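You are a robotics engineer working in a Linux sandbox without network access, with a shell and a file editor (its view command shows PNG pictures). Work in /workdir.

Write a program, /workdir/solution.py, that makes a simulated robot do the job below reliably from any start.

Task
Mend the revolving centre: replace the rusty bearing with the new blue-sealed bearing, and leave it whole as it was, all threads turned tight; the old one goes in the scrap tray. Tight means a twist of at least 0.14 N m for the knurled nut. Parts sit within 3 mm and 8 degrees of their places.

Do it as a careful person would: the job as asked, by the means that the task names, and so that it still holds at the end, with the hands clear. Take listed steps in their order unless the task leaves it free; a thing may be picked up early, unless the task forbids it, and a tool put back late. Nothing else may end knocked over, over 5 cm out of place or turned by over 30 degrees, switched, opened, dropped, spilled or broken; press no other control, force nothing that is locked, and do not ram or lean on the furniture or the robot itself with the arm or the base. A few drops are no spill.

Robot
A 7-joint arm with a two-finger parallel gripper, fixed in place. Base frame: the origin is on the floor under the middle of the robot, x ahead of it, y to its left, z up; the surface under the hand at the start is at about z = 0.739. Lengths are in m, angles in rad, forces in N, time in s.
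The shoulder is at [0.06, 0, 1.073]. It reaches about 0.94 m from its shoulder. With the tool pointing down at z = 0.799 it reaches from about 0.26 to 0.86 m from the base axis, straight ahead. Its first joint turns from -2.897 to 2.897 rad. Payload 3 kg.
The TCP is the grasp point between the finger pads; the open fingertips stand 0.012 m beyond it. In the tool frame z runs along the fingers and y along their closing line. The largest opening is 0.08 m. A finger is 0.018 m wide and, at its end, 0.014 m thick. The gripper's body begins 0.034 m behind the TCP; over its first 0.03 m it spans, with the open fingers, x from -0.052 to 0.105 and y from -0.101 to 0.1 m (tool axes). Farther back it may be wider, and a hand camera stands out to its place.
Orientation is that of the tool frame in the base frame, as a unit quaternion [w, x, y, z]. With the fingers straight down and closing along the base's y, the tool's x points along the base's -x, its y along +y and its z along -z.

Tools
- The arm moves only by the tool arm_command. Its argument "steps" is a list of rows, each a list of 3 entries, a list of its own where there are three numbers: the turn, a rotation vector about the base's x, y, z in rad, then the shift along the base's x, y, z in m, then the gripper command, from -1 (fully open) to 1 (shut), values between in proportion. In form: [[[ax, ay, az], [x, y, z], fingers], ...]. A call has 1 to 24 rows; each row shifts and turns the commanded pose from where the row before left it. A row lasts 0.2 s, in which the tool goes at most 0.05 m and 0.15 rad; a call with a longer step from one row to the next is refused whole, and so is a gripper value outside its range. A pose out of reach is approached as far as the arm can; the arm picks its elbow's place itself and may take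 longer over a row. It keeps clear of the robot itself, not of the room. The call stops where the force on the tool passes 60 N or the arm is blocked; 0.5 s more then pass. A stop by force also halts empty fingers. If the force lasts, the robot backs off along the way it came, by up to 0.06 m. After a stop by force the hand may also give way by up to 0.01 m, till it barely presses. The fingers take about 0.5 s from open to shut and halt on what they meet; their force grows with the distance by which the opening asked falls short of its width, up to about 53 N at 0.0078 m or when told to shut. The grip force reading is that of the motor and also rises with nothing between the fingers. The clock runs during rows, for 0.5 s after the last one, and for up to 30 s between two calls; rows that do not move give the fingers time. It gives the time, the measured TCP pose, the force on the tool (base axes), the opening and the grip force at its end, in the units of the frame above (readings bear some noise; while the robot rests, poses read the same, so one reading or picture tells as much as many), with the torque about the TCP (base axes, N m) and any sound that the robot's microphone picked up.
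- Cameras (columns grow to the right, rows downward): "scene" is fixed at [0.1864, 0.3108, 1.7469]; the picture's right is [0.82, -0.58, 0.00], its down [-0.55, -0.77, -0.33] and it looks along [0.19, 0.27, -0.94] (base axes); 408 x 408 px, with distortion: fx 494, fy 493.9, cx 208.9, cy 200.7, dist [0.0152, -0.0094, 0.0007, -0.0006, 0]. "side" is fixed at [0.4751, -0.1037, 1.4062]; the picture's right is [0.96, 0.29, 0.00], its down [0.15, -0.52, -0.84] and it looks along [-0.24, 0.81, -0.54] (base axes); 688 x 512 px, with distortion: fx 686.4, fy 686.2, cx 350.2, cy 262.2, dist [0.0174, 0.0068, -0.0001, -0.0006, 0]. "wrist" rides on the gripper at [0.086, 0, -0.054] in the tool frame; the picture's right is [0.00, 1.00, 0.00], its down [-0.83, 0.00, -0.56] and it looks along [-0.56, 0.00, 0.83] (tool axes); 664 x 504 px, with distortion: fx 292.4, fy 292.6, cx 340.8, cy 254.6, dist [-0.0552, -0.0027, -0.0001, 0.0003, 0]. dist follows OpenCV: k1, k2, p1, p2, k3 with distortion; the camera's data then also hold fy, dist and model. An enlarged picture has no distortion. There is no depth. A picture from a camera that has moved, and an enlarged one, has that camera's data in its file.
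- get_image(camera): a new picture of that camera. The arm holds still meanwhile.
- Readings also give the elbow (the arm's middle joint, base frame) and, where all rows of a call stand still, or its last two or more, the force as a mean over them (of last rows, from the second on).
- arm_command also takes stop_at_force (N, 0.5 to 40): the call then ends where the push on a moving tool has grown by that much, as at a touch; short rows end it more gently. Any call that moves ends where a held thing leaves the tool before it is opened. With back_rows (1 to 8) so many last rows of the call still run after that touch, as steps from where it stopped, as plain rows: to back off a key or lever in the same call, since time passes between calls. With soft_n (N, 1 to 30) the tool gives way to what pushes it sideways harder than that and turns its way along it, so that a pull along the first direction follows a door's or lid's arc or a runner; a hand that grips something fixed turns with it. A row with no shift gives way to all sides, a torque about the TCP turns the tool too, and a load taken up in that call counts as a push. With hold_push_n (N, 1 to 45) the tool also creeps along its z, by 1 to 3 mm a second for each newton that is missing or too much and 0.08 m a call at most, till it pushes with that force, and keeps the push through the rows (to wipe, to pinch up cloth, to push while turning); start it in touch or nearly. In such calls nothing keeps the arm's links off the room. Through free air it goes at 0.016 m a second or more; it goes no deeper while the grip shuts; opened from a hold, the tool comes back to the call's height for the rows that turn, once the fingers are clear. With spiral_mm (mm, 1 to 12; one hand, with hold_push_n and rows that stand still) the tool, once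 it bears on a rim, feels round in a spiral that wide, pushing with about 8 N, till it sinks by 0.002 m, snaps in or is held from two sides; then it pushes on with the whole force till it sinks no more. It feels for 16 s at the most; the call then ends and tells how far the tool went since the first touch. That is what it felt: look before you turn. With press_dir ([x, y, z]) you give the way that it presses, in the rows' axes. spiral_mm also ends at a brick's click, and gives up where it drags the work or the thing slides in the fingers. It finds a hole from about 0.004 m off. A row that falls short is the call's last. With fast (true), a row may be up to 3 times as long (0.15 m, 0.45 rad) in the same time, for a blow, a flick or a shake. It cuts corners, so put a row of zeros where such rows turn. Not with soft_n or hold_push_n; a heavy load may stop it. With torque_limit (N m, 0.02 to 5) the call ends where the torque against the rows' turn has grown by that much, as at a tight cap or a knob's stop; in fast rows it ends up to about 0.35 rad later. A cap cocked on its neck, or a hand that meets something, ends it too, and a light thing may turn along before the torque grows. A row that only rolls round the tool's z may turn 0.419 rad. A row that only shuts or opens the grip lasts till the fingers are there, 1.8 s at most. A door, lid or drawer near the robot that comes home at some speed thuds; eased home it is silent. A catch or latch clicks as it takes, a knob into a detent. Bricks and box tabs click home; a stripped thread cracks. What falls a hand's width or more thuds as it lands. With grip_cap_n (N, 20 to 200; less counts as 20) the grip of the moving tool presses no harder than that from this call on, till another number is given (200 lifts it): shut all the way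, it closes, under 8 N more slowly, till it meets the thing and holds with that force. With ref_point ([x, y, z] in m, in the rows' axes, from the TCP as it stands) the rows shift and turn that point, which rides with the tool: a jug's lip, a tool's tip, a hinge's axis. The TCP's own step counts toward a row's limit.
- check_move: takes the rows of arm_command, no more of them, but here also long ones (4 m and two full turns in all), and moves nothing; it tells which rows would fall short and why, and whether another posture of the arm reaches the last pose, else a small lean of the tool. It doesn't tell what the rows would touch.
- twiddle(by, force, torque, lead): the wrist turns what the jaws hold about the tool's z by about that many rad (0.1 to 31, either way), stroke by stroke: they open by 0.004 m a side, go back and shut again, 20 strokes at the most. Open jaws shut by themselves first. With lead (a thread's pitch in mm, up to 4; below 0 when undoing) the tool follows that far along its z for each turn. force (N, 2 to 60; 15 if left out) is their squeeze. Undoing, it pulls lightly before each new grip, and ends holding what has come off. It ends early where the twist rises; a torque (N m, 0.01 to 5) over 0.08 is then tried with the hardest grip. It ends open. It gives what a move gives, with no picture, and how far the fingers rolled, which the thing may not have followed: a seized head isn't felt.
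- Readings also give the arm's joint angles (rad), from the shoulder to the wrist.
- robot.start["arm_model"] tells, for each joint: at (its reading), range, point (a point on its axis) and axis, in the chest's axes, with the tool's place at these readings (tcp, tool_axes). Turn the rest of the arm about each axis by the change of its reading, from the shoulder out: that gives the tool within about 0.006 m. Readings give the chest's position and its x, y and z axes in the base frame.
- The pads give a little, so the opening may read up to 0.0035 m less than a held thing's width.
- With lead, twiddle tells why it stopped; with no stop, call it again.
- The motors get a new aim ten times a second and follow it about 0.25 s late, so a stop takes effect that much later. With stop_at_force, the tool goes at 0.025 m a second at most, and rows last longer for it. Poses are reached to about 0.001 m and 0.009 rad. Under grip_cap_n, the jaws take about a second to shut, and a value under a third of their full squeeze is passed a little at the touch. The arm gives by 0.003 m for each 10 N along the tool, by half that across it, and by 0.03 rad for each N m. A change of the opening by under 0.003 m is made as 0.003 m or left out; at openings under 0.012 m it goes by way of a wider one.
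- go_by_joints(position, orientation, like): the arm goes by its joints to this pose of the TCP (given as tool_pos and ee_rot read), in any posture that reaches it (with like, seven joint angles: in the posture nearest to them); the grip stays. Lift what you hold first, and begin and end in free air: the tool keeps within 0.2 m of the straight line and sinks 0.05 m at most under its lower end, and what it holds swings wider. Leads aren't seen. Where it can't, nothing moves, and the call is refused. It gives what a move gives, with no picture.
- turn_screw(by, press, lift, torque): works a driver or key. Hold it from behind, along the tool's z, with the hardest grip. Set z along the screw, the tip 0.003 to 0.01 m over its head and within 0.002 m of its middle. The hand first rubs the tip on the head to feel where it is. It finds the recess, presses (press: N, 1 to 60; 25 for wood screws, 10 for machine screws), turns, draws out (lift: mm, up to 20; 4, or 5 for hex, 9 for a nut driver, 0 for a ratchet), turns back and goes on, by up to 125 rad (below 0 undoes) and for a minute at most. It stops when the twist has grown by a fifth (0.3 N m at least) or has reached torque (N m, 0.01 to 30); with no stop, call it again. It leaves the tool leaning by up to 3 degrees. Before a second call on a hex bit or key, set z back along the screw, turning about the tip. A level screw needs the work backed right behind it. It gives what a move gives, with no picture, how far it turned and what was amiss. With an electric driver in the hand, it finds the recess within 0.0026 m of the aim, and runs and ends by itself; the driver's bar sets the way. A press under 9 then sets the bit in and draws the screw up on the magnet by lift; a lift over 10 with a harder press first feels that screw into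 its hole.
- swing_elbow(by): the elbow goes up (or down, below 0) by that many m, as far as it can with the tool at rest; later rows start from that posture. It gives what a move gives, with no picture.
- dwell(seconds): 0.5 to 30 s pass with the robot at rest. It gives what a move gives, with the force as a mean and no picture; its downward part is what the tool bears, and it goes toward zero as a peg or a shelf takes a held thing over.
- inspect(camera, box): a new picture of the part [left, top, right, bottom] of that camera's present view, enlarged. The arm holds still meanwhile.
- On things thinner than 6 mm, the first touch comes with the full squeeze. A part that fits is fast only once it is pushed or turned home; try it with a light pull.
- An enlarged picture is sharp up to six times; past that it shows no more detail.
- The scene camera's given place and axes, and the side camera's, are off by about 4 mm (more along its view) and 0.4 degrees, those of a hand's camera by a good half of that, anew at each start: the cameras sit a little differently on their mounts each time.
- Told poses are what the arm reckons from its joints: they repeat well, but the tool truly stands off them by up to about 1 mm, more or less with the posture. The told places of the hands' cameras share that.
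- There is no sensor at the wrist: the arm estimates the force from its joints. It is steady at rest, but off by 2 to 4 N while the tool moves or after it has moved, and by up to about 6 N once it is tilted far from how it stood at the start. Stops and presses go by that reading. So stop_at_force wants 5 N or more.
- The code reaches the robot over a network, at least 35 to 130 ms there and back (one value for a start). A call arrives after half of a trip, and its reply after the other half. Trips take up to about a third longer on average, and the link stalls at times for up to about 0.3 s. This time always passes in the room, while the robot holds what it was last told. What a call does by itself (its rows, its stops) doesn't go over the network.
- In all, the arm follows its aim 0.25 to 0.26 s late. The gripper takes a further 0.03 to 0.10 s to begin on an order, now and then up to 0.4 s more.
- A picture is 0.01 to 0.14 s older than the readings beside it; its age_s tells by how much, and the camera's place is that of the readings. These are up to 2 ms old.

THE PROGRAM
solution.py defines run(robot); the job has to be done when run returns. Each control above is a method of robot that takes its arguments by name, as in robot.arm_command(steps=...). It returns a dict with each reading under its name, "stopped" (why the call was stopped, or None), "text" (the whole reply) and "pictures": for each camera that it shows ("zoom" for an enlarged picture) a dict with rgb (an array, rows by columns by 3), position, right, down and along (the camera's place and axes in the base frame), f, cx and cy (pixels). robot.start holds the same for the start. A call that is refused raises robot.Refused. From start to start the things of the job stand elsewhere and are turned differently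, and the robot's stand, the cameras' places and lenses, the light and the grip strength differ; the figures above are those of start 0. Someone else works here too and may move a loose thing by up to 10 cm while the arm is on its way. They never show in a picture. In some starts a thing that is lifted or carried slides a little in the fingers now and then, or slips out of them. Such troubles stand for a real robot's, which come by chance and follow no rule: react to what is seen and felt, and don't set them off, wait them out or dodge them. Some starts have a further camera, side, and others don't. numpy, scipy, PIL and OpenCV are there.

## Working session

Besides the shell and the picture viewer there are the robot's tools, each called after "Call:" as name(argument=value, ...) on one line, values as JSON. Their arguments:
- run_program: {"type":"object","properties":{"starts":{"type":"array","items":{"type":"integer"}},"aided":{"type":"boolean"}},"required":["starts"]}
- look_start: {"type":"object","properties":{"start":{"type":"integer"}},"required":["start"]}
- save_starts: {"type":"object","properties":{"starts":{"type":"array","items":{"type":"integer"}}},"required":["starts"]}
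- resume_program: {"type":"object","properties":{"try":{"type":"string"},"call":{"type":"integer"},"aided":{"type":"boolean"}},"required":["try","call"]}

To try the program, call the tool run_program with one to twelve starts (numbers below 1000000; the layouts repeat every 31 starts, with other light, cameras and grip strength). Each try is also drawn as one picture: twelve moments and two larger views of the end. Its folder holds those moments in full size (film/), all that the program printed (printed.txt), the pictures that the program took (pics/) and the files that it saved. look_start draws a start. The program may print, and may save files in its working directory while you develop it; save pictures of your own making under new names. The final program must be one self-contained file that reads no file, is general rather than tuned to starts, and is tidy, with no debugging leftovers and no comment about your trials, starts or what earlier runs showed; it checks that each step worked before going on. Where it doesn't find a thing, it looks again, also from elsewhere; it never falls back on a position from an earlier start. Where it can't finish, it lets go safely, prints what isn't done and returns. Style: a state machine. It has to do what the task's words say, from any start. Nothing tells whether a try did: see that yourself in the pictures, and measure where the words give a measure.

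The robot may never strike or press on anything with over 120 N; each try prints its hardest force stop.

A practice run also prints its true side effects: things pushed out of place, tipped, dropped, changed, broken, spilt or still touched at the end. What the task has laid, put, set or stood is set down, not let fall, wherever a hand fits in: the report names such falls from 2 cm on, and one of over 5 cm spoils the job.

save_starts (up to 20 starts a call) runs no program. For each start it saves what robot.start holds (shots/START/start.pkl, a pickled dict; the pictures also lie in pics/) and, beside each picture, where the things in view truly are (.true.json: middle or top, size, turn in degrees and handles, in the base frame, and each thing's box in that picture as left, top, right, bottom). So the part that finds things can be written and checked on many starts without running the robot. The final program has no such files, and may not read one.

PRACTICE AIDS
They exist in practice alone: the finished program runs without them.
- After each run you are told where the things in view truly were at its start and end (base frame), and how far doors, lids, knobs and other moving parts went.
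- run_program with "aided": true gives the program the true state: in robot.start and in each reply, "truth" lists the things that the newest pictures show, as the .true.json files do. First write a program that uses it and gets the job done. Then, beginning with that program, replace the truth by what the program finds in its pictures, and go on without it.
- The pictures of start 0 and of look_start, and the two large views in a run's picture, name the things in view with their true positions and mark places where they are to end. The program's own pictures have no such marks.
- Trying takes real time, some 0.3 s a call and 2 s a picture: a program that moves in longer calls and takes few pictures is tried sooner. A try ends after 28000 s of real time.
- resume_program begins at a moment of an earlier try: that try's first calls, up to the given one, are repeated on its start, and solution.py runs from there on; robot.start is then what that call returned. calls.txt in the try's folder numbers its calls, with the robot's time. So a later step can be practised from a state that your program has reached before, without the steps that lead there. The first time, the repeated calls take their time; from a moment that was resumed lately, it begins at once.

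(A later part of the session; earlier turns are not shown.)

```bash
cd /workdir && wc -l src/*.py && cat src/00_head.py src/10_shapes.py src/20_vision.py
```

```text
  115 src/00_head.py
  148 src/10_shapes.py
  212 src/20_vision.py
  141 src/30_arm.py
  224 src/40_bench.py
  532 src/50_job.py
 1372 total
"""Mend the revolving centre: change its rusty bearing for the blue-sealed one.

A state machine takes the head, nut, red bearing and spacer off the spindle and parks them, lays the
rusty bearing in the scrap tray, and builds the centre up again round the new bearing. Every part is
measured by fitting its shape to the edges in the hand camera's pictures: before it is gripped, in
the hand, and after it is let go. Lengths are in metres; shapes are described in millimetres.
"""
from collections import namedtuple
from copy import copy
from enum import Enum, auto
from itertools import product

import cv2
import numpy as np
from scipy.linalg import eigvalsh
from scipy.optimize import minimize
from scipy.spatial import cKDTree
from scipy.spatial.transform import Rotation

MM = 1e-3
UP = np.array([0.0, 0.0, 1.0])
FLAT = np.array([1.0, 1.0, 0.0])


class Dropped(Exception):
    """The held part has left the fingers."""


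class Blocked(Exception):
    """The arm has met something, or can't reach where it was sent."""


class Failure(Exception):
    """The job can't go on."""


# ---------------------------------------------------------------------------------------- geometry

def length(v):
    return np.linalg.norm(v, axis=-1)


def unit(v):
    return v / (length(v)[..., None] + 1e-12)


def wrap(angle, middle=0.0):
    return (angle - middle + np.pi) % (2 * np.pi) - np.pi + middle


def turn(vector):
    return Rotation.from_rotvec(vector).as_matrix()


def turn_vector(matrix):
    return Rotation.from_matrix(matrix).as_rotvec()


def heading(angle):
    return np.stack([np.cos(angle), np.sin(angle), 0 * angle], -1)


def circle(count):
    return heading(np.linspace(0, 2 * np.pi, count, endpoint=False))


def swing(a, b):
    """The shortest turn that takes direction a to direction b."""
    axis = np.cross(a, b)
    return turn(unit(axis) * np.arctan2(length(axis), a @ b))


def grid(x, y, z, step=1.5 * MM):
    """Points that fill a box of these half sizes round the origin."""
    counts = [int(half / step + 1e-6) for half in (x, y, z)]
    return np.array(list(product(*(range(-n, n + 1) for n in counts)))) * step


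class Pose:
    """A rigid placement: position p and axes R (columns)."""

    def __init__(self, p, R=None):
        self.p = np.array(p, float)
        self.R = np.eye(3) if R is None else R

    def __call__(self, points):
        return points @ self.R.T + self.p

    def __matmul__(self, other):
        return Pose(self(other.p), self.R @ other.R)

    def inverse(self):
        return Pose(-self.p @ self.R, self.R.T)

    def local(self, points):
        return (points - self.p) @ self.R

    def shifted(self, by):
        return Pose(self.p + by, self.R)

    def raised_to(self, z):
        return self.shifted(max(0.0, z - self.p[2]) * UP)

    def turned(self, matrix, about):
        return Pose(about + matrix @ (self.p - about), matrix @ self.R)

    @property
    def axis(self):
        return self.R[:, 2]

    @property
    def tilt(self):
        """Angle between the z axis and the vertical line."""
        return np.arccos(min(1.0, abs(self.R[2, 2])))


# ------------------------------------------------------------------------------------------ shapes

class Turned:
    """A body of revolution about z, with its origin in the middle of its foot.

    outline: (radius, z) of the outside from foot to top. circles: (radius, z) of the edges that show.
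    """

    def __init__(self, outline, circles=(), bore=0.0):
        self.outline = np.array(outline, float) * MM
        self.circles = np.array(circles, float) * MM
        self.bore = bore * MM
        self.shaft = 0.0
        self.radius, self.height = self.outline.max(0)
        self.middle = self.height / 2 * UP
        self.size = np.hypot(self.radius, self.height / 2)

    def on_shaft(self):
        """The same body with a shaft through its bore, which hides some of it."""
        shape = copy(self)
        shape.shaft = self.bore - 1 * MM
        return shape

    def hulls(self):
        return [np.vstack([r * circle(20) + z * UP for r, z in self.outline])]

    def holds(self, points, skin=0.08 * MM):
        r, z = length(points[..., :2]), points[..., 2]
        outer = [np.interp(z + dz, self.outline[:, 1], self.outline[:, 0], 0, 0) for dz in (-skin, skin)]
        return (r < np.minimum(*outer) - skin) & (r > self.bore + skin) | (r < self.shaft)

    def distance(self, points):
        profile = np.vstack([(0, 0), self.outline, (0, self.height)])
        side = np.diff(profile, axis=0)
        offset = np.c_[length(points[:, :2]), points[:, 2]][:, None] - profile[:-1]
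        share = np.clip(np.sum(offset * side, -1) / np.sum(side * side, -1), 0, 1)
        return length(offset - share[..., None] * side).min(1) * np.where(self.holds(points), -1, 1)

    def contour(self, eye):
        """Points and directions of the edges that can be seen from the eye."""
        points, directions = [], []
        for r, z in self.circles:
            out = circle(int(2.5 * r / MM) + 16)
            points.append(r * out + z * UP)
            directions.append(np.cross(UP, out))
        for (r0, z0), (r1, z1) in zip(self.outline, self.outline[1:]):
            if z1 - z0 < 3 * MM:
                continue
            cosine = (r0 + (r1 - r0) / (z1 - z0) * (eye[2] - z0)) / (length(eye[:2]) + 1e-9)
            for side in (-1, 1) if abs(cosine) < 1 else ():
                out = heading(np.arctan2(eye[1], eye[0]) + side * np.arccos(cosine))
                line = np.linspace(r0 * out + z0 * UP, r1 * out + z1 * UP, int((z1 - z0) / (2 * MM)) + 2)
                points.append(line[1:-1])
                directions.append(unit(line[2:] - line[:-2]))
        points, directions = np.vstack(points), np.vstack(directions)
        steps = np.geomspace(0.7 * MM, 70 * MM, 22)[:, None, None]
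        seen = ~self.holds(points + steps * unit(eye - points)).any(0)
        return points[seen], directions[seen]


class Boxes:
    """A body made of boxes, each given by its lowest and its highest corner."""

    def __init__(self, *boxes):
        self.boxes = np.array(boxes, float) * MM

    def hulls(self):
        return [np.array(list(product(*box.T))) for box in self.boxes]

    def distance(self, points):
        beyond = np.maximum(self.boxes[:, 0] - points[:, None], points[:, None] - self.boxes[:, 1])
        return (length(np.maximum(beyond, 0)) + np.minimum(beyond.max(-1), 0)).min(1)

    def surface(self, spacing):
        faces = []
        for low, high in self.boxes:
            lines = [np.linspace(a, b, int((b - a) / spacing) + 2) for a, b in zip(low, high)]
            points = np.array(list(product(*lines)))
            faces.append(points[(np.isclose(points, low) | np.isclose(points, high)).any(1)])
        return np.vstack(faces)


class Wire:
    """Straight edges, each given by its two ends."""

    def __init__(self, edges):
        lines = [np.linspace(a, b, 16) for a, b in edges]
        self.points = np.vstack([line[1:-1] for line in lines])
        self.directions = np.vstack([unit(line[2:] - line[:-2]) for line in lines])

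    def contour(self, eye):
        return self.points, self.directions


def ring(radius, bore, height, seal=(), chamfer=0.65):
    """A chamfered ring, alike on both faces; seal: the radii of further circles on them."""
    outline = [(radius - chamfer, 0), (radius, chamfer), (radius, height - chamfer), (radius - chamfer, height)]
    inside = [(bore, chamfer), (bore, height - chamfer)]
    return Turned(outline, outline + inside + list(product(seal, (0, height))), bore + chamfer)


# seat: height of the part's foot over the table when it is fitted. free: the height at which it is
# clear of that seat. grip: height of the TCP over its foot, and width: its width, in a straight grip.
Part = namedtuple("Part", "name shape seat free grip width")

HEAD = Part("head", Turned([(26.3, 0), (27, 0.7), (27, 40), (19, 57.2), (11, 57.21), (11, 63), (1, 80.7)],
                           [(27, 0.7), (19, 57.2), (11, 57.21)]), 67 * MM, 80 * MM, 70 * MM, 22 * MM)
NUT = Part("knurled nut", ring(12.65, 6.05, 12, [6.75], 0.7), 105 * MM, 111 * MM, 14.5 * MM, 26 * MM)
RED = Part("red-sealed bearing", ring(16, 7.55, 10, (14.2, 9.5)), 95 * MM, 106 * MM, 11 * MM, 32 * MM)
SPACER = Part("spacer", ring(14, 10.1, 16), 79 * MM, 96 * MM, 14.5 * MM, 28 * MM)
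RUSTY = Part("rusty bearing", ring(21, 10.1, 12, (18.4, 12.7)), 67 * MM, 96 * MM, 14.5 * MM, 42 * MM)
BLUE = RUSTY._replace(name="blue-sealed bearing")

SPINDLE = Turned([(27, 0), (27, 62), (17, 62.1), (17, 67), (10, 67.1), (10, 94.5), (7.5, 94.6), (6, 113.2)])
FIXTURE = Boxes([(-60, -39, 0), (60, 39, 10)], [(-30, -28, 0), (30, 28, 40)],
                [(-53, -33, 0), (53, 33, 18)], [(-7, -36, 0), (7, 36, 33)])
TRAY = Boxes([(-68, -53, 0), (68, 53, 6)], [(-74, -59, 6), (-63, 59, 35)], [(63, -59, 6), (74, 59, 35)],
             [(-74, -59, 6), (74, -48, 35)], [(-74, 48, 6), (74, 59, 35)])
TRAY_HULL = np.vstack(Boxes([(-68, -53, 0), (68, 53, 6)], [(-75, -60, 33), (75, 60, 35)]).hulls())
TRAY_FLOOR = 6 * MM

# The leaflet is described in the plane of its sheet, which leans back from the middle of its foot.
LEAFLET = Boxes([(-213, -2, -5), (213, 300, 2)])
LEAFLET_SHEET = Pose(2 * MM * UP, turn([np.radians(62), 0, 0]))
LEAFLET_GREENS = [LEAFLET_SHEET(np.c_[outline, np.zeros(4)] * MM) for outline in (
    [(49, 14), (151, 14), (151, 81), (49, 81)], [(-137, 24), (-85, 13), (-67, 31), (-115, 43)],
    [(-189, 203), (-128, 189), (-108, 211), (-162, 227)])]
LEAFLET_DISC = LEAFLET_SHEET(([100, 47.5, 0] + 23.5 * circle(16)) * MM)

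# The hand in the tool frame. A finger's y counts from the face of its pad.
FINGERTIP = 12.2 * MM
FINGER = Boxes([(-9, 0, -6), (9, 14.5, 12.2)], [(-10, 8, -14), (10, 21, -6)], [(-10.5, 12, -34), (10.5, 28, -14)])
PALM = Boxes([(-22, -101, -64), (22, 101, -34)])
HAND_BACK = Boxes([(-30, -101, -100), (30, 101, -64)], [(-52, -20, -90), (-20, 20, -40)],
                  [(20, -8, -92), (70, 8, -56)], [(70, -15, -85), (105, 15, -42)],
                  [(-43, -43, -260), (43, 43, -100)], [(0, -80, -145), (80, 0, -108)])
PAD_EDGES = np.array([[(9, 1, 9.35), (9, 13, 9.35)], [(9, 9.45, 9), (9, 9.45, -5)], [(9, 14.3, 9), (9, 14.3, -5)],
                      [(8, 8.25, -5.7), (-8, 8.25, -5.7)], [(-9, 0.5, -5.55), (-9, 8, -5.55)]]) * MM
FINGER_POINTS = FINGER.surface(5 * MM)
BODY_POINTS = np.vstack([PALM.surface(8 * MM), HAND_BACK.surface(11 * MM)])


def both_fingers(points, opening):
    """Points of one finger, placed on the two fingers at this opening."""
    points = np.asarray(points) + [0, opening / 2, 0]
    return np.concatenate([points, points * [1, -1, 1]])


# ------------------------------------------------------------------------------------------ vision

Fit = namedtuple("Fit", "pose score")
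GOOD_FIT = 0.5      # share of a shape's edges, of whatever direction, that has to show in the picture


class View:
    """An enlarged picture (these have no distortion) with its camera."""

    EDGE_TURN = 12.0    # pixels that count as much as half a radian between two edges
    DIRECTIONS = 12

    def __init__(self, picture):
        self.rgb = np.asarray(picture["rgb"], np.float32)
        self.camera = Pose(picture["position"], np.array([picture[k] for k in ("right", "down", "along")], float).T)
        self.f = picture["f"]
        self.middle = np.array([picture["cx"], picture["cy"]])
        self.hidden = np.zeros(self.rgb.shape[:2], bool)
        self.tool = None
        self._edges = None

    def project(self, points):
        local = self.camera.local(points)
        return self.middle + self.f * local[..., :2] / np.maximum(local[..., 2:], 0.01)

    def on_level(self, pixel, z):
        """Where the ray through a pixel reaches the height z."""
        ray = self.camera.R @ np.r_[(pixel - self.middle) / self.f, 1]
        return self.camera.p + ray * (z - self.camera.p[2]) / min(ray[2], -0.05)

    def scale(self, point):
        """Pixels per metre at a point."""
        return self.f / max(self.camera.local(point)[2], 0.01)

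    def silhouette(self, hulls, pose, margin=0):
        """Mask of convex solids, widened by so many pixels."""
        mask = np.zeros(self.hidden.shape, np.uint8)
        for points in hulls:
            outline = cv2.convexHull(np.round(self.project(pose(points)) * 8).astype(np.int32))
            cv2.fillConvexPoly(mask, outline, 1, shift=3)
        return cv2.dilate(mask, np.ones((2 * margin + 1,) * 2, np.uint8)) > 0

    def lookup(self, mask, points):
        """The mask's values where these points appear; False outside the picture."""
        u, v = np.moveaxis(np.round(self.project(points)).astype(int), -1, 0)
        inside = (u >= 0) & (v >= 0) & (u < mask.shape[1]) & (v < mask.shape[0])
        return inside & mask[v * inside, u * inside]

    def gradient(self, blur):
        image = cv2.GaussianBlur(np.sqrt(self.rgb + 10), (0, 0), blur)
        gx, gy = (cv2.Sobel(image, cv2.CV_32F, *order) for order in ((1, 0), (0, 1)))
        strongest = np.argmax(gx * gx + gy * gy, 2)[..., None]
        return [100 * np.take_along_axis(g, strongest, 2)[..., 0] for g in (gx, gy)]

    def edge_key(self, pixels, normals):
        x, y = normals.T
        return np.c_[pixels, self.EDGE_TURN * np.c_[x * x - y * y, 2 * x * y]]

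    @property
    def edges(self):
        """Search tree over the picture's edge points and their directions."""
        if self._edges is None:
            gx, gy = self.gradient(1.3)
            floor = max(30.0, 4 * np.percentile(np.hypot(gx, gy), 30))
            found = cv2.Canny(gx.astype(np.int16), gy.astype(np.int16), floor, 1.8 * floor, L2gradient=True)
            v, u = np.nonzero((found > 0) & ~self.hidden)
            keys = self.edge_key(np.c_[u, v], unit(np.c_[gx[v, u], gy[v, u]]))
            self._edges = cKDTree(np.vstack([keys, np.zeros(4)]))
        return self._edges

    def direction(self, keys):
        return np.arctan2(keys[:, 3], keys[:, 2]) / (2 * np.pi) * self.DIRECTIONS

    def nearness(self, width):
        """For each edge direction a map that is 1 on such edges and 0 from width pixels away."""
        u, v = self.edges.data[:, :2].astype(int).T
        maps = []
        for k in range(self.DIRECTIONS):
            like = (self.direction(self.edges.data) - k + 1) % self.DIRECTIONS < 2
            blank = np.ones(self.hidden.shape, np.uint8)
            blank[v[like], u[like]] = 0
            distance = np.minimum(cv2.distanceTransform(blank, cv2.DIST_L2, 3), width)
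            maps.append(np.pad(1 - (distance[1:-1, 1:-1] / width) ** 2, 1))
        return np.array(maps)

    def trace(self, shape, pose):
        """A shape's visible edge points: in space, in the picture, and their normals there."""
        points, directions = shape.contour(pose.local(self.camera.p))
        ahead, points = pose(points + 1e-4 * directions), pose(points)
        pixels, seen = self.project(points), self.lookup(~self.hidden, points)
        normals = unit(self.project(ahead) - pixels)[:, ::-1] * [1, -1]
        return points[seen], pixels[seen], normals[seen]

    def coloured(self, colour):
        """Mask of what is red, green or blue, compared with the bulk of the picture."""
        r, g, b = np.moveaxis(np.log(cv2.GaussianBlur(self.rgb, (0, 0), 0.8) + 8), 2, 0)
        plain = ~self.hidden & (abs(r - g) < 0.35) & (g >= np.percentile(g, 30))
        red, blue = (c - g - np.median((c - g)[plain]) for c in (r, b))
        masks = {"red": red > 0.45, "green": (red < -0.17) & (blue < 0.35), "blue": (blue > 0.35) & (red < 0)}
        return masks[colour] & ~self.hidden

    def blobs(self, mask, z, smallest, largest):
        """Middles, at the height z, of the mask's patches whose extent lies in the given range."""
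        mask = cv2.morphologyEx(mask.astype(np.uint8), cv2.MORPH_CLOSE, np.ones((3, 3)))
        spots = []
        for outline in cv2.findContours(mask, cv2.RETR_LIST, cv2.CHAIN_APPROX_SIMPLE)[0]:
            pixel, radius = cv2.minEnclosingCircle(outline)
            spot = self.on_level(np.array(pixel), z)
            if cv2.contourArea(outline, oriented=True) < 0 and smallest < 2 * radius / self.scale(spot) < largest:
                spots.append(spot)
        return spots


def refine(shape, view, pose, slack):
    """Draw a shape onto the nearest edges. slack: how far it may go along and about its own axes."""
    start = pose
    for width in np.r_[np.geomspace(1.5, 0.25, 9), [0.25] * 3] * MM:
        points, pixels, normals = view.trace(shape, pose)
        sigma = max(1.5, width * view.scale(pose.p))
        distance, index = view.edges.query(view.edge_key(pixels, normals))
        gap = np.sum((view.edges.data[index, :2] - pixels) * normals, 1) / sigma
        weight = np.exp(-0.5 * gap ** 2) * (distance < 2 * sigma + 2)
        along = np.stack([np.sum((view.project(points + 1e-5 * axis) - pixels) * normals, 1) / 1e-5
                          for axis in pose.R.T], 1)
        slope = np.c_[along, np.cross(pose.local(points), along)] / sigma
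        gone = np.r_[(pose.p - start.p) @ pose.R, turn_vector(start.R.T @ pose.R)]
        stiffness = 1 / np.maximum(slack, 1e-6) ** 2
        step = np.linalg.solve(slope.T * weight @ slope + np.diag(stiffness), slope.T * weight @ gap - stiffness * gone)
        pose = pose @ Pose(step[:3], turn(step[3:]))
    return Fit(pose, eigvalsh(normals.T * weight @ normals, normals.T @ normals + np.eye(2))[0])


def match(shape, view, guesses, shifts, slack):
    """Best fit of a shape's edges among the guessed poses, each tried with all the given shifts."""
    nearness = view.nearness(1.2 * MM * view.scale(guesses[0].p) + 1)
    trials = []
    for guess in guesses:
        points, pixels, normals = view.trace(shape, guess)
        some = slice(None, None, len(points) // 80 + 1)
        k = np.round(view.direction(view.edge_key(pixels, normals)[some])).astype(int) % view.DIRECTIONS
        u, v = np.moveaxis(np.round(view.project(points[some] + shifts[:, None])).astype(int), -1, 0)
        total = nearness[k, v.clip(0, nearness.shape[1] - 1), u.clip(0, nearness.shape[2] - 1)].sum(1)
        for _ in range(4):
            best = np.argmax(total)
            trials.append(Fit(guess.shifted(shifts[best]), total[best] / max(len(k), 30)))
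            total[length(shifts - shifts[best]) < 2.5 * MM] = -1
    trials.sort(key=lambda trial: -trial.score)
    return max((refine(shape, view, trial.pose, slack) for trial in trials[:10]), key=lambda fit: fit.score)


def match_colour(view, mask, hulls, guesses, covers=()):
    """Slide and turn a body on the table till its silhouette, less what covers it, lies on the mask."""
    def moved(guess, x):
        return guess.turned(turn(x[2] * 0.15 * UP), guess(hulls[0].mean(0))).shifted(x * 0.01 * FLAT)

    def overlap(pose):
        shown = view.silhouette(hulls, pose) & ~view.silhouette(covers, pose)
        near = mask & view.silhouette(hulls, pose, int(0.012 * view.scale(pose.p)) + 1)
        whole = max(np.count_nonzero(shown & ~view.hidden | near), 0.4 * np.count_nonzero(shown), 200)
        return np.count_nonzero(shown & mask) / whole

    fits = []
    for guess in sorted(guesses, key=overlap)[-3:]:
        best = minimize(lambda x: -overlap(moved(guess, x)), np.zeros(3), method="Nelder-Mead",
                        options={"initial_simplex": np.eye(4, 3), "xatol": 0.03, "fatol": 0.002})
        fits.append(Fit(moved(guess, best.x), -best.fun))
    return max(fits, key=lambda fit: fit.score, default=Fit(None, 0.0))


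class Eyes:
    """Takes enlarged pictures. The hand camera's place is corrected by where it sees the finger pads."""

    def __init__(self, robot, arm):
        self.robot, self.arm = robot, arm
        self.lenses = {name: robot.start["pictures"][name] for name in ("scene", "wrist")}
        self.mount = arm.pose.inverse() @ View(self.lenses["wrist"]).camera
        self.offset = np.zeros(3)

    def box(self, camera, point, radius):
        """The part of the camera's picture that holds a ball, or None if that is out of sight."""
        lens = View(self.lenses[camera])
        size = np.array(lens.hidden.shape[::-1])
        if point is None:
            return [0, 0, *size.tolist()]
        if camera == "wrist":
            lens.camera = self.arm.pose @ self.mount.shifted(self.offset)
        rim = point + radius * circle(12) @ swing(UP, unit(lens.camera.p - point)).T
        pixels = np.clip(lens.project(rim) - lens.middle, -1.5 * lens.f, 1.5 * lens.f)
        bend = self.lenses[camera].get("dist", [0.0])[0] * (length(pixels) / lens.f) ** 2
        pixels = np.clip(lens.middle + pixels * (1 + bend[:, None]), 0, size).astype(int)
        return np.r_[pixels.min(0), pixels.max(0)].tolist() if np.ptp(pixels, axis=0).min() >= 16 else None

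    def look(self, point=None, radius=None, camera="wrist"):
        """A picture of a ball round the point, else of all that the camera sees."""
        box = self.box(camera, point, radius) or self.box(camera, None, None)
        view = View(self.robot.inspect(camera=camera, box=box)["pictures"]["zoom"])
        if camera == "wrist":
            view.tool = view.camera @ self.mount.inverse()
            view.camera = view.camera.shifted(view.tool.R @ self.offset)
            view.hidden = view.silhouette([*both_fingers(FINGER.hulls(), self.arm.opening), *PALM.hulls()], view.tool, 2)
        return view

    def calibrate(self):
        self.offset = np.zeros(3)
        view = self.look(self.arm.pose.p, self.arm.opening / 2 + 0.018)
        view.hidden[:] = False
        pads = Wire(both_fingers(PAD_EDGES, self.arm.opening))
        fit = match(pads, view, [view.tool], grid(0.012, 0.012, 0.012), [0.01] * 3 + [0] * 3)
        self.offset = -view.tool.local(fit.pose.p)
        return fit.score > 0.7
```

```bash
cd /workdir && cat src/30_arm.py src/40_bench.py
```

```text
# --------------------------------------------------------------------------------------------- arm

SHOULDER = np.array([0.06, 0.0, 1.073])
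UPPER_ARM, FOREARM, WRIST_OFFSET, HAND_LENGTH = 0.3266, 0.3928, 0.088, 0.2069
ROLL_RANGE = (-1.6, 3.0)    # usable yaw of the hand, counted from the direction of the arm
WIDE_OPEN = 0.08


def azimuth(point):
    return np.arctan2(point[1] - SHOULDER[1], point[0] - SHOULDER[0])


def hand_pose(position, roll=0.0, lean=0.0):
    """Fingers down. With no roll the camera is on the robot's side; a positive lean lifts it."""
    return Pose(position, turn((azimuth(position) + roll) * UP) @ turn([0, np.pi + lean, 0]))


def roll_of(pose):
    closing = swing(pose.axis, -UP) @ pose.R[:, 1]
    return wrap(np.arctan2(-closing[0], closing[1]) - azimuth(pose.p), np.mean(ROLL_RANGE))


def within_reach(pose):
    """Whether the arm, elbow up, takes this pose without stretching out or straightening its wrist."""
    forearm = heading(azimuth(pose.p))
    for _ in range(4):
        across = unit(forearm - (forearm @ pose.axis) * pose.axis)
        span = pose.p - HAND_LENGTH * pose.axis - WRIST_OFFSET * across - SHOULDER
        bend = np.arccos(min(1.0, (span @ span + FOREARM ** 2 - UPPER_ARM ** 2) / (2 * length(span) * FOREARM)))
        forearm = turn(bend * unit(np.cross(UP, span))) @ unit(span)
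    roll = wrap(np.arctan2(-across @ pose.R[:, 1], -across @ pose.R[:, 0]), np.mean(ROLL_RANGE))
    return (0.28 < length(span) < 0.71 and -0.6 < forearm @ pose.axis < 0.93
            and ROLL_RANGE[0] - 0.2 < roll < ROLL_RANGE[1] + 0.3)


def between(start, goal, step, turn_step=0.14):
    """Poses on the way to a goal; the hand leans over evenly and rolls the way round that the wrist can."""
    lean, last_lean = (turn_vector(swing(-UP, pose.axis)) for pose in (start, goal))
    yaw = roll_of(goal) + azimuth(goal.p) - roll_of(start) - azimuth(start.p)
    count = int(max(length(goal.p - start.p) / step, (length(last_lean - lean) + abs(yaw)) / turn_step)) + 1
    return [Pose(start.p + s * (goal.p - start.p),
                 turn(lean + s * (last_lean - lean)) @ turn(s * yaw * UP) @ turn(-lean) @ start.R)
            for s in np.arange(1, count + 1) / count]


class Arm:
    """Moves the hand. pose is where it is; aim is where it would be if nothing pushed on it."""

    def __init__(self, robot):
        self.robot = robot
        self.read(robot.start)
        self.aim = self.pose
        self.jaws = WIDE_OPEN
        self.held_width = None

    def read(self, reply):
        w, x, y, z = reply["ee_rot"]
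        self.pose = Pose(reply["tool_pos"], Rotation.from_quat([x, y, z, w]).as_matrix())
        self.force = np.array(reply["force"], float)
        self.opening = reply["opening"]

    def follow(self, poses, **options):
        """Go through the poses, one a row. Returns why the arm stopped early, or None."""
        stopped = None
        while poses and not stopped:
            rows = []
            for pose in poses[:24]:
                rows.append([turn_vector(pose.R @ self.aim.R.T).round(6).tolist(),
                             (pose.p - self.aim.p).round(6).tolist(), 1 - 2 * float(self.jaws) / WIDE_OPEN])
                self.aim = pose
            reply = self.robot.arm_command(steps=rows, **options)
            self.read(reply)
            poses, stopped = poses[24:], reply["stopped"]
            if not stopped and "out of reach" in reply["text"] and length(self.pose.p - self.aim.p) > 3 * MM:
                stopped = "out of reach"
        if stopped:
            self.aim = self.pose
        self.check_hold(stopped)
        return stopped

    def check_hold(self, stopped):
        if self.held_width and (self.opening < self.held_width - 5 * MM or "left the tool" in (stopped or "")):
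            self.held_width = None
            raise Dropped

    def go_by_joints(self, goal):
        """In free air: go to a pose with the elbow up."""
        x, y, z, w = Rotation.from_matrix(goal.R).as_quat().tolist()
        like = [float(azimuth(goal.p)), 0.1, 0.0, 2.0, 0.0, 1.0, -float(roll_of(goal))]
        reply = self.robot.go_by_joints(position=goal.p.tolist(), orientation=[w, x, y, z], like=like)
        self.read(reply)
        self.aim = self.pose
        self.check_hold(reply["stopped"])

    def move(self, *goals):
        poses = [self.aim]
        for goal in goals:
            if goal is goals[-1] or length(goal.p - poses[-1].p) > 1e-4 or not np.allclose(goal.R, poses[-1].R):
                poses += between(poses[-1], goal, 0.025 if self.held_width else 0.045)
        return self.follow(poses[1:] + poses[-1:])

    def feel(self, goal, step=3 * MM, force=8):
        """Go slowly toward a goal, but stop at a touch."""
        return self.follow(between(self.aim, goal, step), stop_at_force=force)

    def settle(self):
        """In free air: take out the last error of the pose."""
        goal = self.aim
        for _ in range(4):
            shift, spin = goal.p - self.pose.p, turn_vector(goal.R @ self.pose.R.T)
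            if length(shift * [1, 1, 0.5]) < 0.5 * MM and length(spin) < 0.008 or length(shift) > 0.02:
                break
            self.follow([Pose(goal.p + 0.7 * shift, turn(0.7 * spin) @ goal.R)])
            self.aim = goal

    def roll_to(self, roll):
        """Spin the upright hand about its own axis."""
        by = roll - roll_of(self.aim)
        count = int(abs(by) / 0.4) + 1
        self.follow([self.aim.turned(turn(by * k / count * UP), self.aim.p) for k in range(1, count + 1)])

    def set_jaws(self, opening):
        self.held_width = None
        if self.jaws != opening:
            self.jaws = opening
            self.follow([self.aim])

    def shut(self, width, squeeze=WIDE_OPEN):
        """Close on something of this width; tells whether it is there."""
        self.set_jaws(max(0.0, width - squeeze))
        if -4.5 * MM < self.opening - width < 2 * MM:
            self.held_width = self.opening
        return self.held_width is not None

    def twiddle(self, **options):
        reply = self.robot.twiddle(**options)
        self.read(reply)
        self.aim, self.jaws, self.held_width = self.pose, self.opening, None
        return reply["text"]


# ------------------------------------------------------------------------------------------- bench

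Grasp = namedtuple("Grasp", "pose width opening")
OVER_PARTS = 0.1    # height of the TCP at which the fingers clear any part that stands on the table


class Bench:
    """What is known about the things on the table, and the plans that follow from it."""

    def __init__(self):
        self.fixture = None     # the origin lies on the table, under the spindle
        self.tray = None
        self.leaflet = None
        self.places = {}        # poses of the parts that are neither held nor lost
        self.bare_table = []    # views, each with its mask of bare table
        self.too_far = []       # poses that the arm has failed to reach

    @property
    def table(self):
        return self.fixture.p[2]

    def things(self):
        things = [(FIXTURE, self.fixture), (SPINDLE, self.fixture), (TRAY, self.tray),
                  (LEAFLET, self.leaflet and self.leaflet @ LEAFLET_SHEET)]
        things += [(part.shape, pose) for part, pose in self.places.items()]
        return [(shape, pose) for shape, pose in things if pose is not None]

    def on_spindle(self, part, pose):
        offset = pose.p - self.fixture.p
        return length(offset[:2]) < 5 * MM and pose.tilt < 0.3 and part.seat - 4 * MM < offset[2] < 116 * MM

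    def on_seat(self, part, pose):
        """Whether a part sits square on the spindle, at the start of its seat or farther down."""
        return self.on_spindle(part, pose) and pose.tilt < 0.1 and pose.p[2] < self.table + part.free + 1.5 * MM

    def in_tray(self, part, pose):
        x, y, z = self.tray.local(pose(part.shape.middle))
        return abs(x) < 0.05 and abs(y) < 0.035 and z < 0.02 and pose.tilt < 0.15

    def landing(self, part, pose):
        """Where a part comes to rest if it falls straight down."""
        if length((pose.p - self.fixture.p)[:2]) < 8 * MM:
            rest = part.seat if part in (HEAD, SPACER) else min(part.free, pose.p[2] - self.table)
            return Pose(self.fixture.p + rest * UP)
        return Pose(pose.p * FLAT + self.table * UP)

    def distance(self, points):
        """Distance of each point from the nearest thing."""
        return np.min([shape.distance(pose.local(points)) for shape, pose in self.things()], 0)

    def room(self, hand, opening):
        """Clearance of the hand's body, which is known less well, or of its fingers if that is less."""
        body = hand(BODY_POINTS)
        fingers = self.distance(hand(both_fingers(FINGER_POINTS, opening))).min()
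        above = body[:, 2].min() - self.table - 4 * MM
        if min(fingers, above) < 0:
            return min(fingers, above)
        return min(fingers, above, self.distance(body).min() - 4 * MM)

    def reachable(self, hand):
        return within_reach(hand) and not any(
            length((hand.p - pose.p)[:2]) < 0.01 and length(turn_vector(hand.R @ pose.R.T)) < 0.08
            for pose in self.too_far)

    def way(self, start, goal, opening, load=()):
        """The lowest way between two poses that passes over everything; load: points that the hand holds."""
        points = np.vstack([BODY_POINTS[::2], both_fingers(FINGER_POINTS, opening), *load])
        level = min(start.p[2], goal.p[2])
        if length((goal.p - start.p)[:2]) > 0.05:
            level = max(level, self.table + OVER_PARTS)
        if length((goal.p - start.p)[:2]) > 5 * MM or length(turn_vector(goal.R @ start.R.T)) > 0.06:
            while level < self.table + 0.24 and any(
                    self.distance(pose(points)).min() < 5 * MM or pose(points)[:, 2].min() < self.table + 5 * MM
                    for pose in between(start.raised_to(level), goal.raised_to(level), 0.012)):
                level += 8 * MM
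        return [start.raised_to(level), goal.raised_to(level), goal]

    def map_table(self, view):
        """Note where a view shows bare table: the smooth patch that reaches round the fixture."""
        steep = np.hypot(*view.gradient(1.0))
        smooth = (steep < max(60.0, 6 * np.percentile(steep, 25))) & ~view.hidden
        smooth = cv2.erode(smooth.astype(np.uint8), None)
        _, labels, stats, _ = cv2.connectedComponentsWithStats(smooth, connectivity=4)
        around = self.fixture.p + grid(0.25, 0.25, 0, 0.01)
        largest = 1 + np.argsort(-stats[1:, cv2.CC_STAT_AREA])[:5]
        bare = labels == max(largest, key=lambda label: view.lookup(labels == label, around).sum())
        bare = cv2.morphologyEx(bare.astype(np.uint8), cv2.MORPH_CLOSE, np.ones((7, 7))) > 0
        self.bare_table.append((view, bare))
        return bare

    def strays(self, view):
        """Places on the table where a view shows something that isn't accounted for."""
        odd = ~self.map_table(view) & ~view.hidden
        for shape, pose in self.things():
            odd &= ~view.silhouette(shape.hulls(), pose, 3)
        odd = cv2.morphologyEx(odd.astype(np.uint8), cv2.MORPH_OPEN, np.ones((7, 7)))
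        spots = view.blobs(odd, self.table + 0.012, 0.015, 0.16)
        return [spot for spot in spots if 0.25 < length((spot - SHOULDER)[:2]) < 0.95]

    def nooks(self):
        """Places in the tray and round the fixture, where a part doesn't stand out from the table."""
        return [*self.tray(np.array(list(product((-35, 0, 35), (-18, 18), [12]))) * MM),
                *self.fixture(([65, 55, 0] * circle(10) + 15 * UP) * MM)]

    def viewpoints(self, part, pose, roll):
        """Poses of the hand from which its camera sees a part from near by."""
        top = pose(part.shape.middle) * FLAT + pose(part.shape.hulls()[0])[:, 2].max() * UP
        if self.on_spindle(part, pose):
            over = self.fixture.p * FLAT + max(top[2] + 0.025, self.table + SPINDLE.height + 0.02) * UP
            yield from (hand_pose(over, r) for r in (roll, 1.0, -1.0))
            return
        for r in (roll, 1.0, -1.0):
            hands = (hand_pose(top + rise * UP - back * heading(azimuth(top)), r)
                     for rise, back in product((0.035, 0.07, 0.11, 0.17), (0, 0.03, 0.06, 0.09, 0.13, -0.05))
                     if abs(back) < rise)
            hand = next((hand for hand in hands if self.reachable(hand) and self.room(hand, WIDE_OPEN) > 0.012), None)
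            if hand:
                yield hand

    def grasps(self, part, pose):
        """Ways to take a loose part across its diameter, as (cost, pose of the hand, width)."""
        lowest = pose(part.shape.hulls()[0])[:, 2].min()
        middle = pose(0.028 * UP if part is HEAD else part.shape.middle)
        if pose.tilt < 0.1:
            rolls = np.arange(ROLL_RANGE[0], ROLL_RANGE[1] + 0.3, 0.2)
        else:
            along = np.arctan2(pose.axis[1], pose.axis[0]) - azimuth(middle)
            rolls = wrap(along + np.array([0, np.pi]), np.mean(ROLL_RANGE))
        for roll, lean, aside in product(rolls, np.arange(-7, 8) * 0.1, (0, 4 * MM, -4 * MM)):
            hand = hand_pose(middle, roll, lean)
            pitch = np.arctan2(pose.axis @ hand.R[:, 0], -pose.axis @ hand.axis)
            width, depth = part.width, part.grip - pose.local(middle)[2]
            if part is not HEAD:
                pitch = wrap(2 * pitch) / 2
            elif abs(pitch) > 0.08:
                width, depth = 2 * part.shape.radius, 8 * MM
            over_floor = (9 * MM * abs(np.sin(lean)) + aside * np.sin(lean) + lowest + MM - middle[2]) / np.cos(lean)
            depth = max(depth, FINGERTIP + over_floor)
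            cost = (pitch if pitch > 0 else -1.5 * pitch) + 0.03 * abs(roll) + 60 * abs(aside)
            yield cost, hand @ Pose([-aside, 0, -depth]), width

    def plan_grasp(self, part):
        """The squarest grasp that has room, or None."""
        pose = self.places[part]
        if self.on_spindle(part, pose):
            return Grasp(hand_pose(pose(part.grip * UP)), part.width, part.width + 0.014)
        best, lowest_cost = None, np.inf
        del self.places[part]
        for cost, hand, width in sorted(self.grasps(part, pose), key=lambda grasp: grasp[0]):
            if cost >= lowest_cost:
                break
            if not self.reachable(hand) or part.shape.distance(pose.local(hand(BODY_POINTS))).min() < 2 * MM:
                continue
            for play, penalty in ((0.016, 0.0), (0.007, 0.05)):
                room = self.room(hand, width + play)
                total = cost + penalty + 40 * max(0.0, 8 * MM - room)
                if room > 0.5 * MM and total < lowest_cost:
                    best, lowest_cost = Grasp(hand, width, width + play), total
        self.places[part] = pose
        return best

    def plan_drag(self, part):
        """A pose of the open hand with the edge of a fingertip in a part's bore, and a shift to more room."""
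        pose = self.places.pop(part)
        middle = pose(part.shape.middle)
        top = middle * FLAT + pose(part.shape.hulls()[0])[:, 2].max() * UP
        hooks = [hand_pose(top, roll, lean) @ Pose([9 * MM * np.sign(lean), side * (WIDE_OPEN / 2 + 7 * MM), -FINGERTIP])
                 for roll, lean, side in product(np.arange(*ROLL_RANGE, 0.2), (-0.35, -0.22, 0.22, 0.35), (-1, 1))]

        def room(hand):
            return min(self.room(hand, WIDE_OPEN), 0.01) if self.reachable(hand) else -1.0

        def ease(shift):
            gaps = self.distance(np.linspace(middle, middle + shift, 6))
            if gaps[1:].min() < min(gaps[0], part.shape.radius):
                return -1.0
            return min(gaps[-1], 0.08) - max(0.0, length((middle + shift - SHOULDER)[:2]) - 0.76)

        hooks = sorted((hook for hook in hooks if room(hook) > MM), key=room, reverse=True)
        shifts = sorted((shift for shift in 0.05 * circle(16) if ease(shift) > ease(0 * shift)), key=ease, reverse=True)
        plan = next(((hook, shift) for shift, hook in product(shifts, hooks[:20])
                     if all(room(hook.shifted(share * shift)) > MM for share in (1, 0.66, 0.33))), None)
        self.places[part] = pose
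        return plan

    def bare_share(self, spots, radius):
        """For each spot, how much of the table round it has been seen bare."""
        patch = spots[:, None] + radius * np.vstack([circle(16), 0.5 * circle(8), np.zeros(3)])
        return np.any([view.lookup(mask, patch) for view, mask in self.bare_table], 0).mean(1)

    def parking_spots(self, part, near):
        """Free places on the table where the hand can work from any side, near and roomy ones first."""
        spots = self.fixture.p + grid(0.4, 0.4, 0, 0.02)
        reach = length((spots - SHOULDER)[:, :2])
        free = (self.bare_share(spots, 0.05) == 1) & (0.45 < reach) & (reach < 0.73)
        free &= length(spots - self.fixture.p) > 0.145
        free &= self.distance(spots + 0.01 * UP) > part.shape.radius + 0.045
        for other, pose in self.places.items():
            if HEAD in (part, other):
                free &= length((spots - pose.p)[:, :2]) > 0.15
        if part is HEAD:
            free &= length(spots - self.tray.p) > 0.16
        spots = spots[free]
        return spots[np.argsort(length((spots - near)[:, :2]) - 0.3 * self.bare_share(spots, 0.2))]

    def plan_set_down(self, part, hold, opening, spots, roll):
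        """A pose of the hand that rests the held part, as upright as it can, on one of the spots."""
        pitch = np.arctan2(hold.axis[0], -hold.axis[2])
        rolls = sorted(np.r_[roll, np.arange(*ROLL_RANGE, 0.3)], key=lambda r: abs(r - roll))
        for lean in np.linspace(pitch, 0, int(abs(pitch) / 0.08) + 1):
            for spot, r in product(spots, rolls):
                hand = hand_pose(spot, r, lean)
                held = hand @ hold
                foot = held(part.shape.middle) * FLAT + held(part.shape.hulls()[0])[:, 2].min() * UP
                hand = hand.shifted(spot - foot)
                tips = hand(both_fingers(FINGER_POINTS, opening))[:, 2].min()
                hand = hand.shifted(max(0.0, spot[2] - tips) * UP)
                if hand(BODY_POINTS)[:, 2].min() < self.table + 5 * MM:
                    break
                if self.reachable(hand) and self.room(hand.shifted(4 * MM * UP), opening) > 3 * MM:
                    return hand
        return None
```

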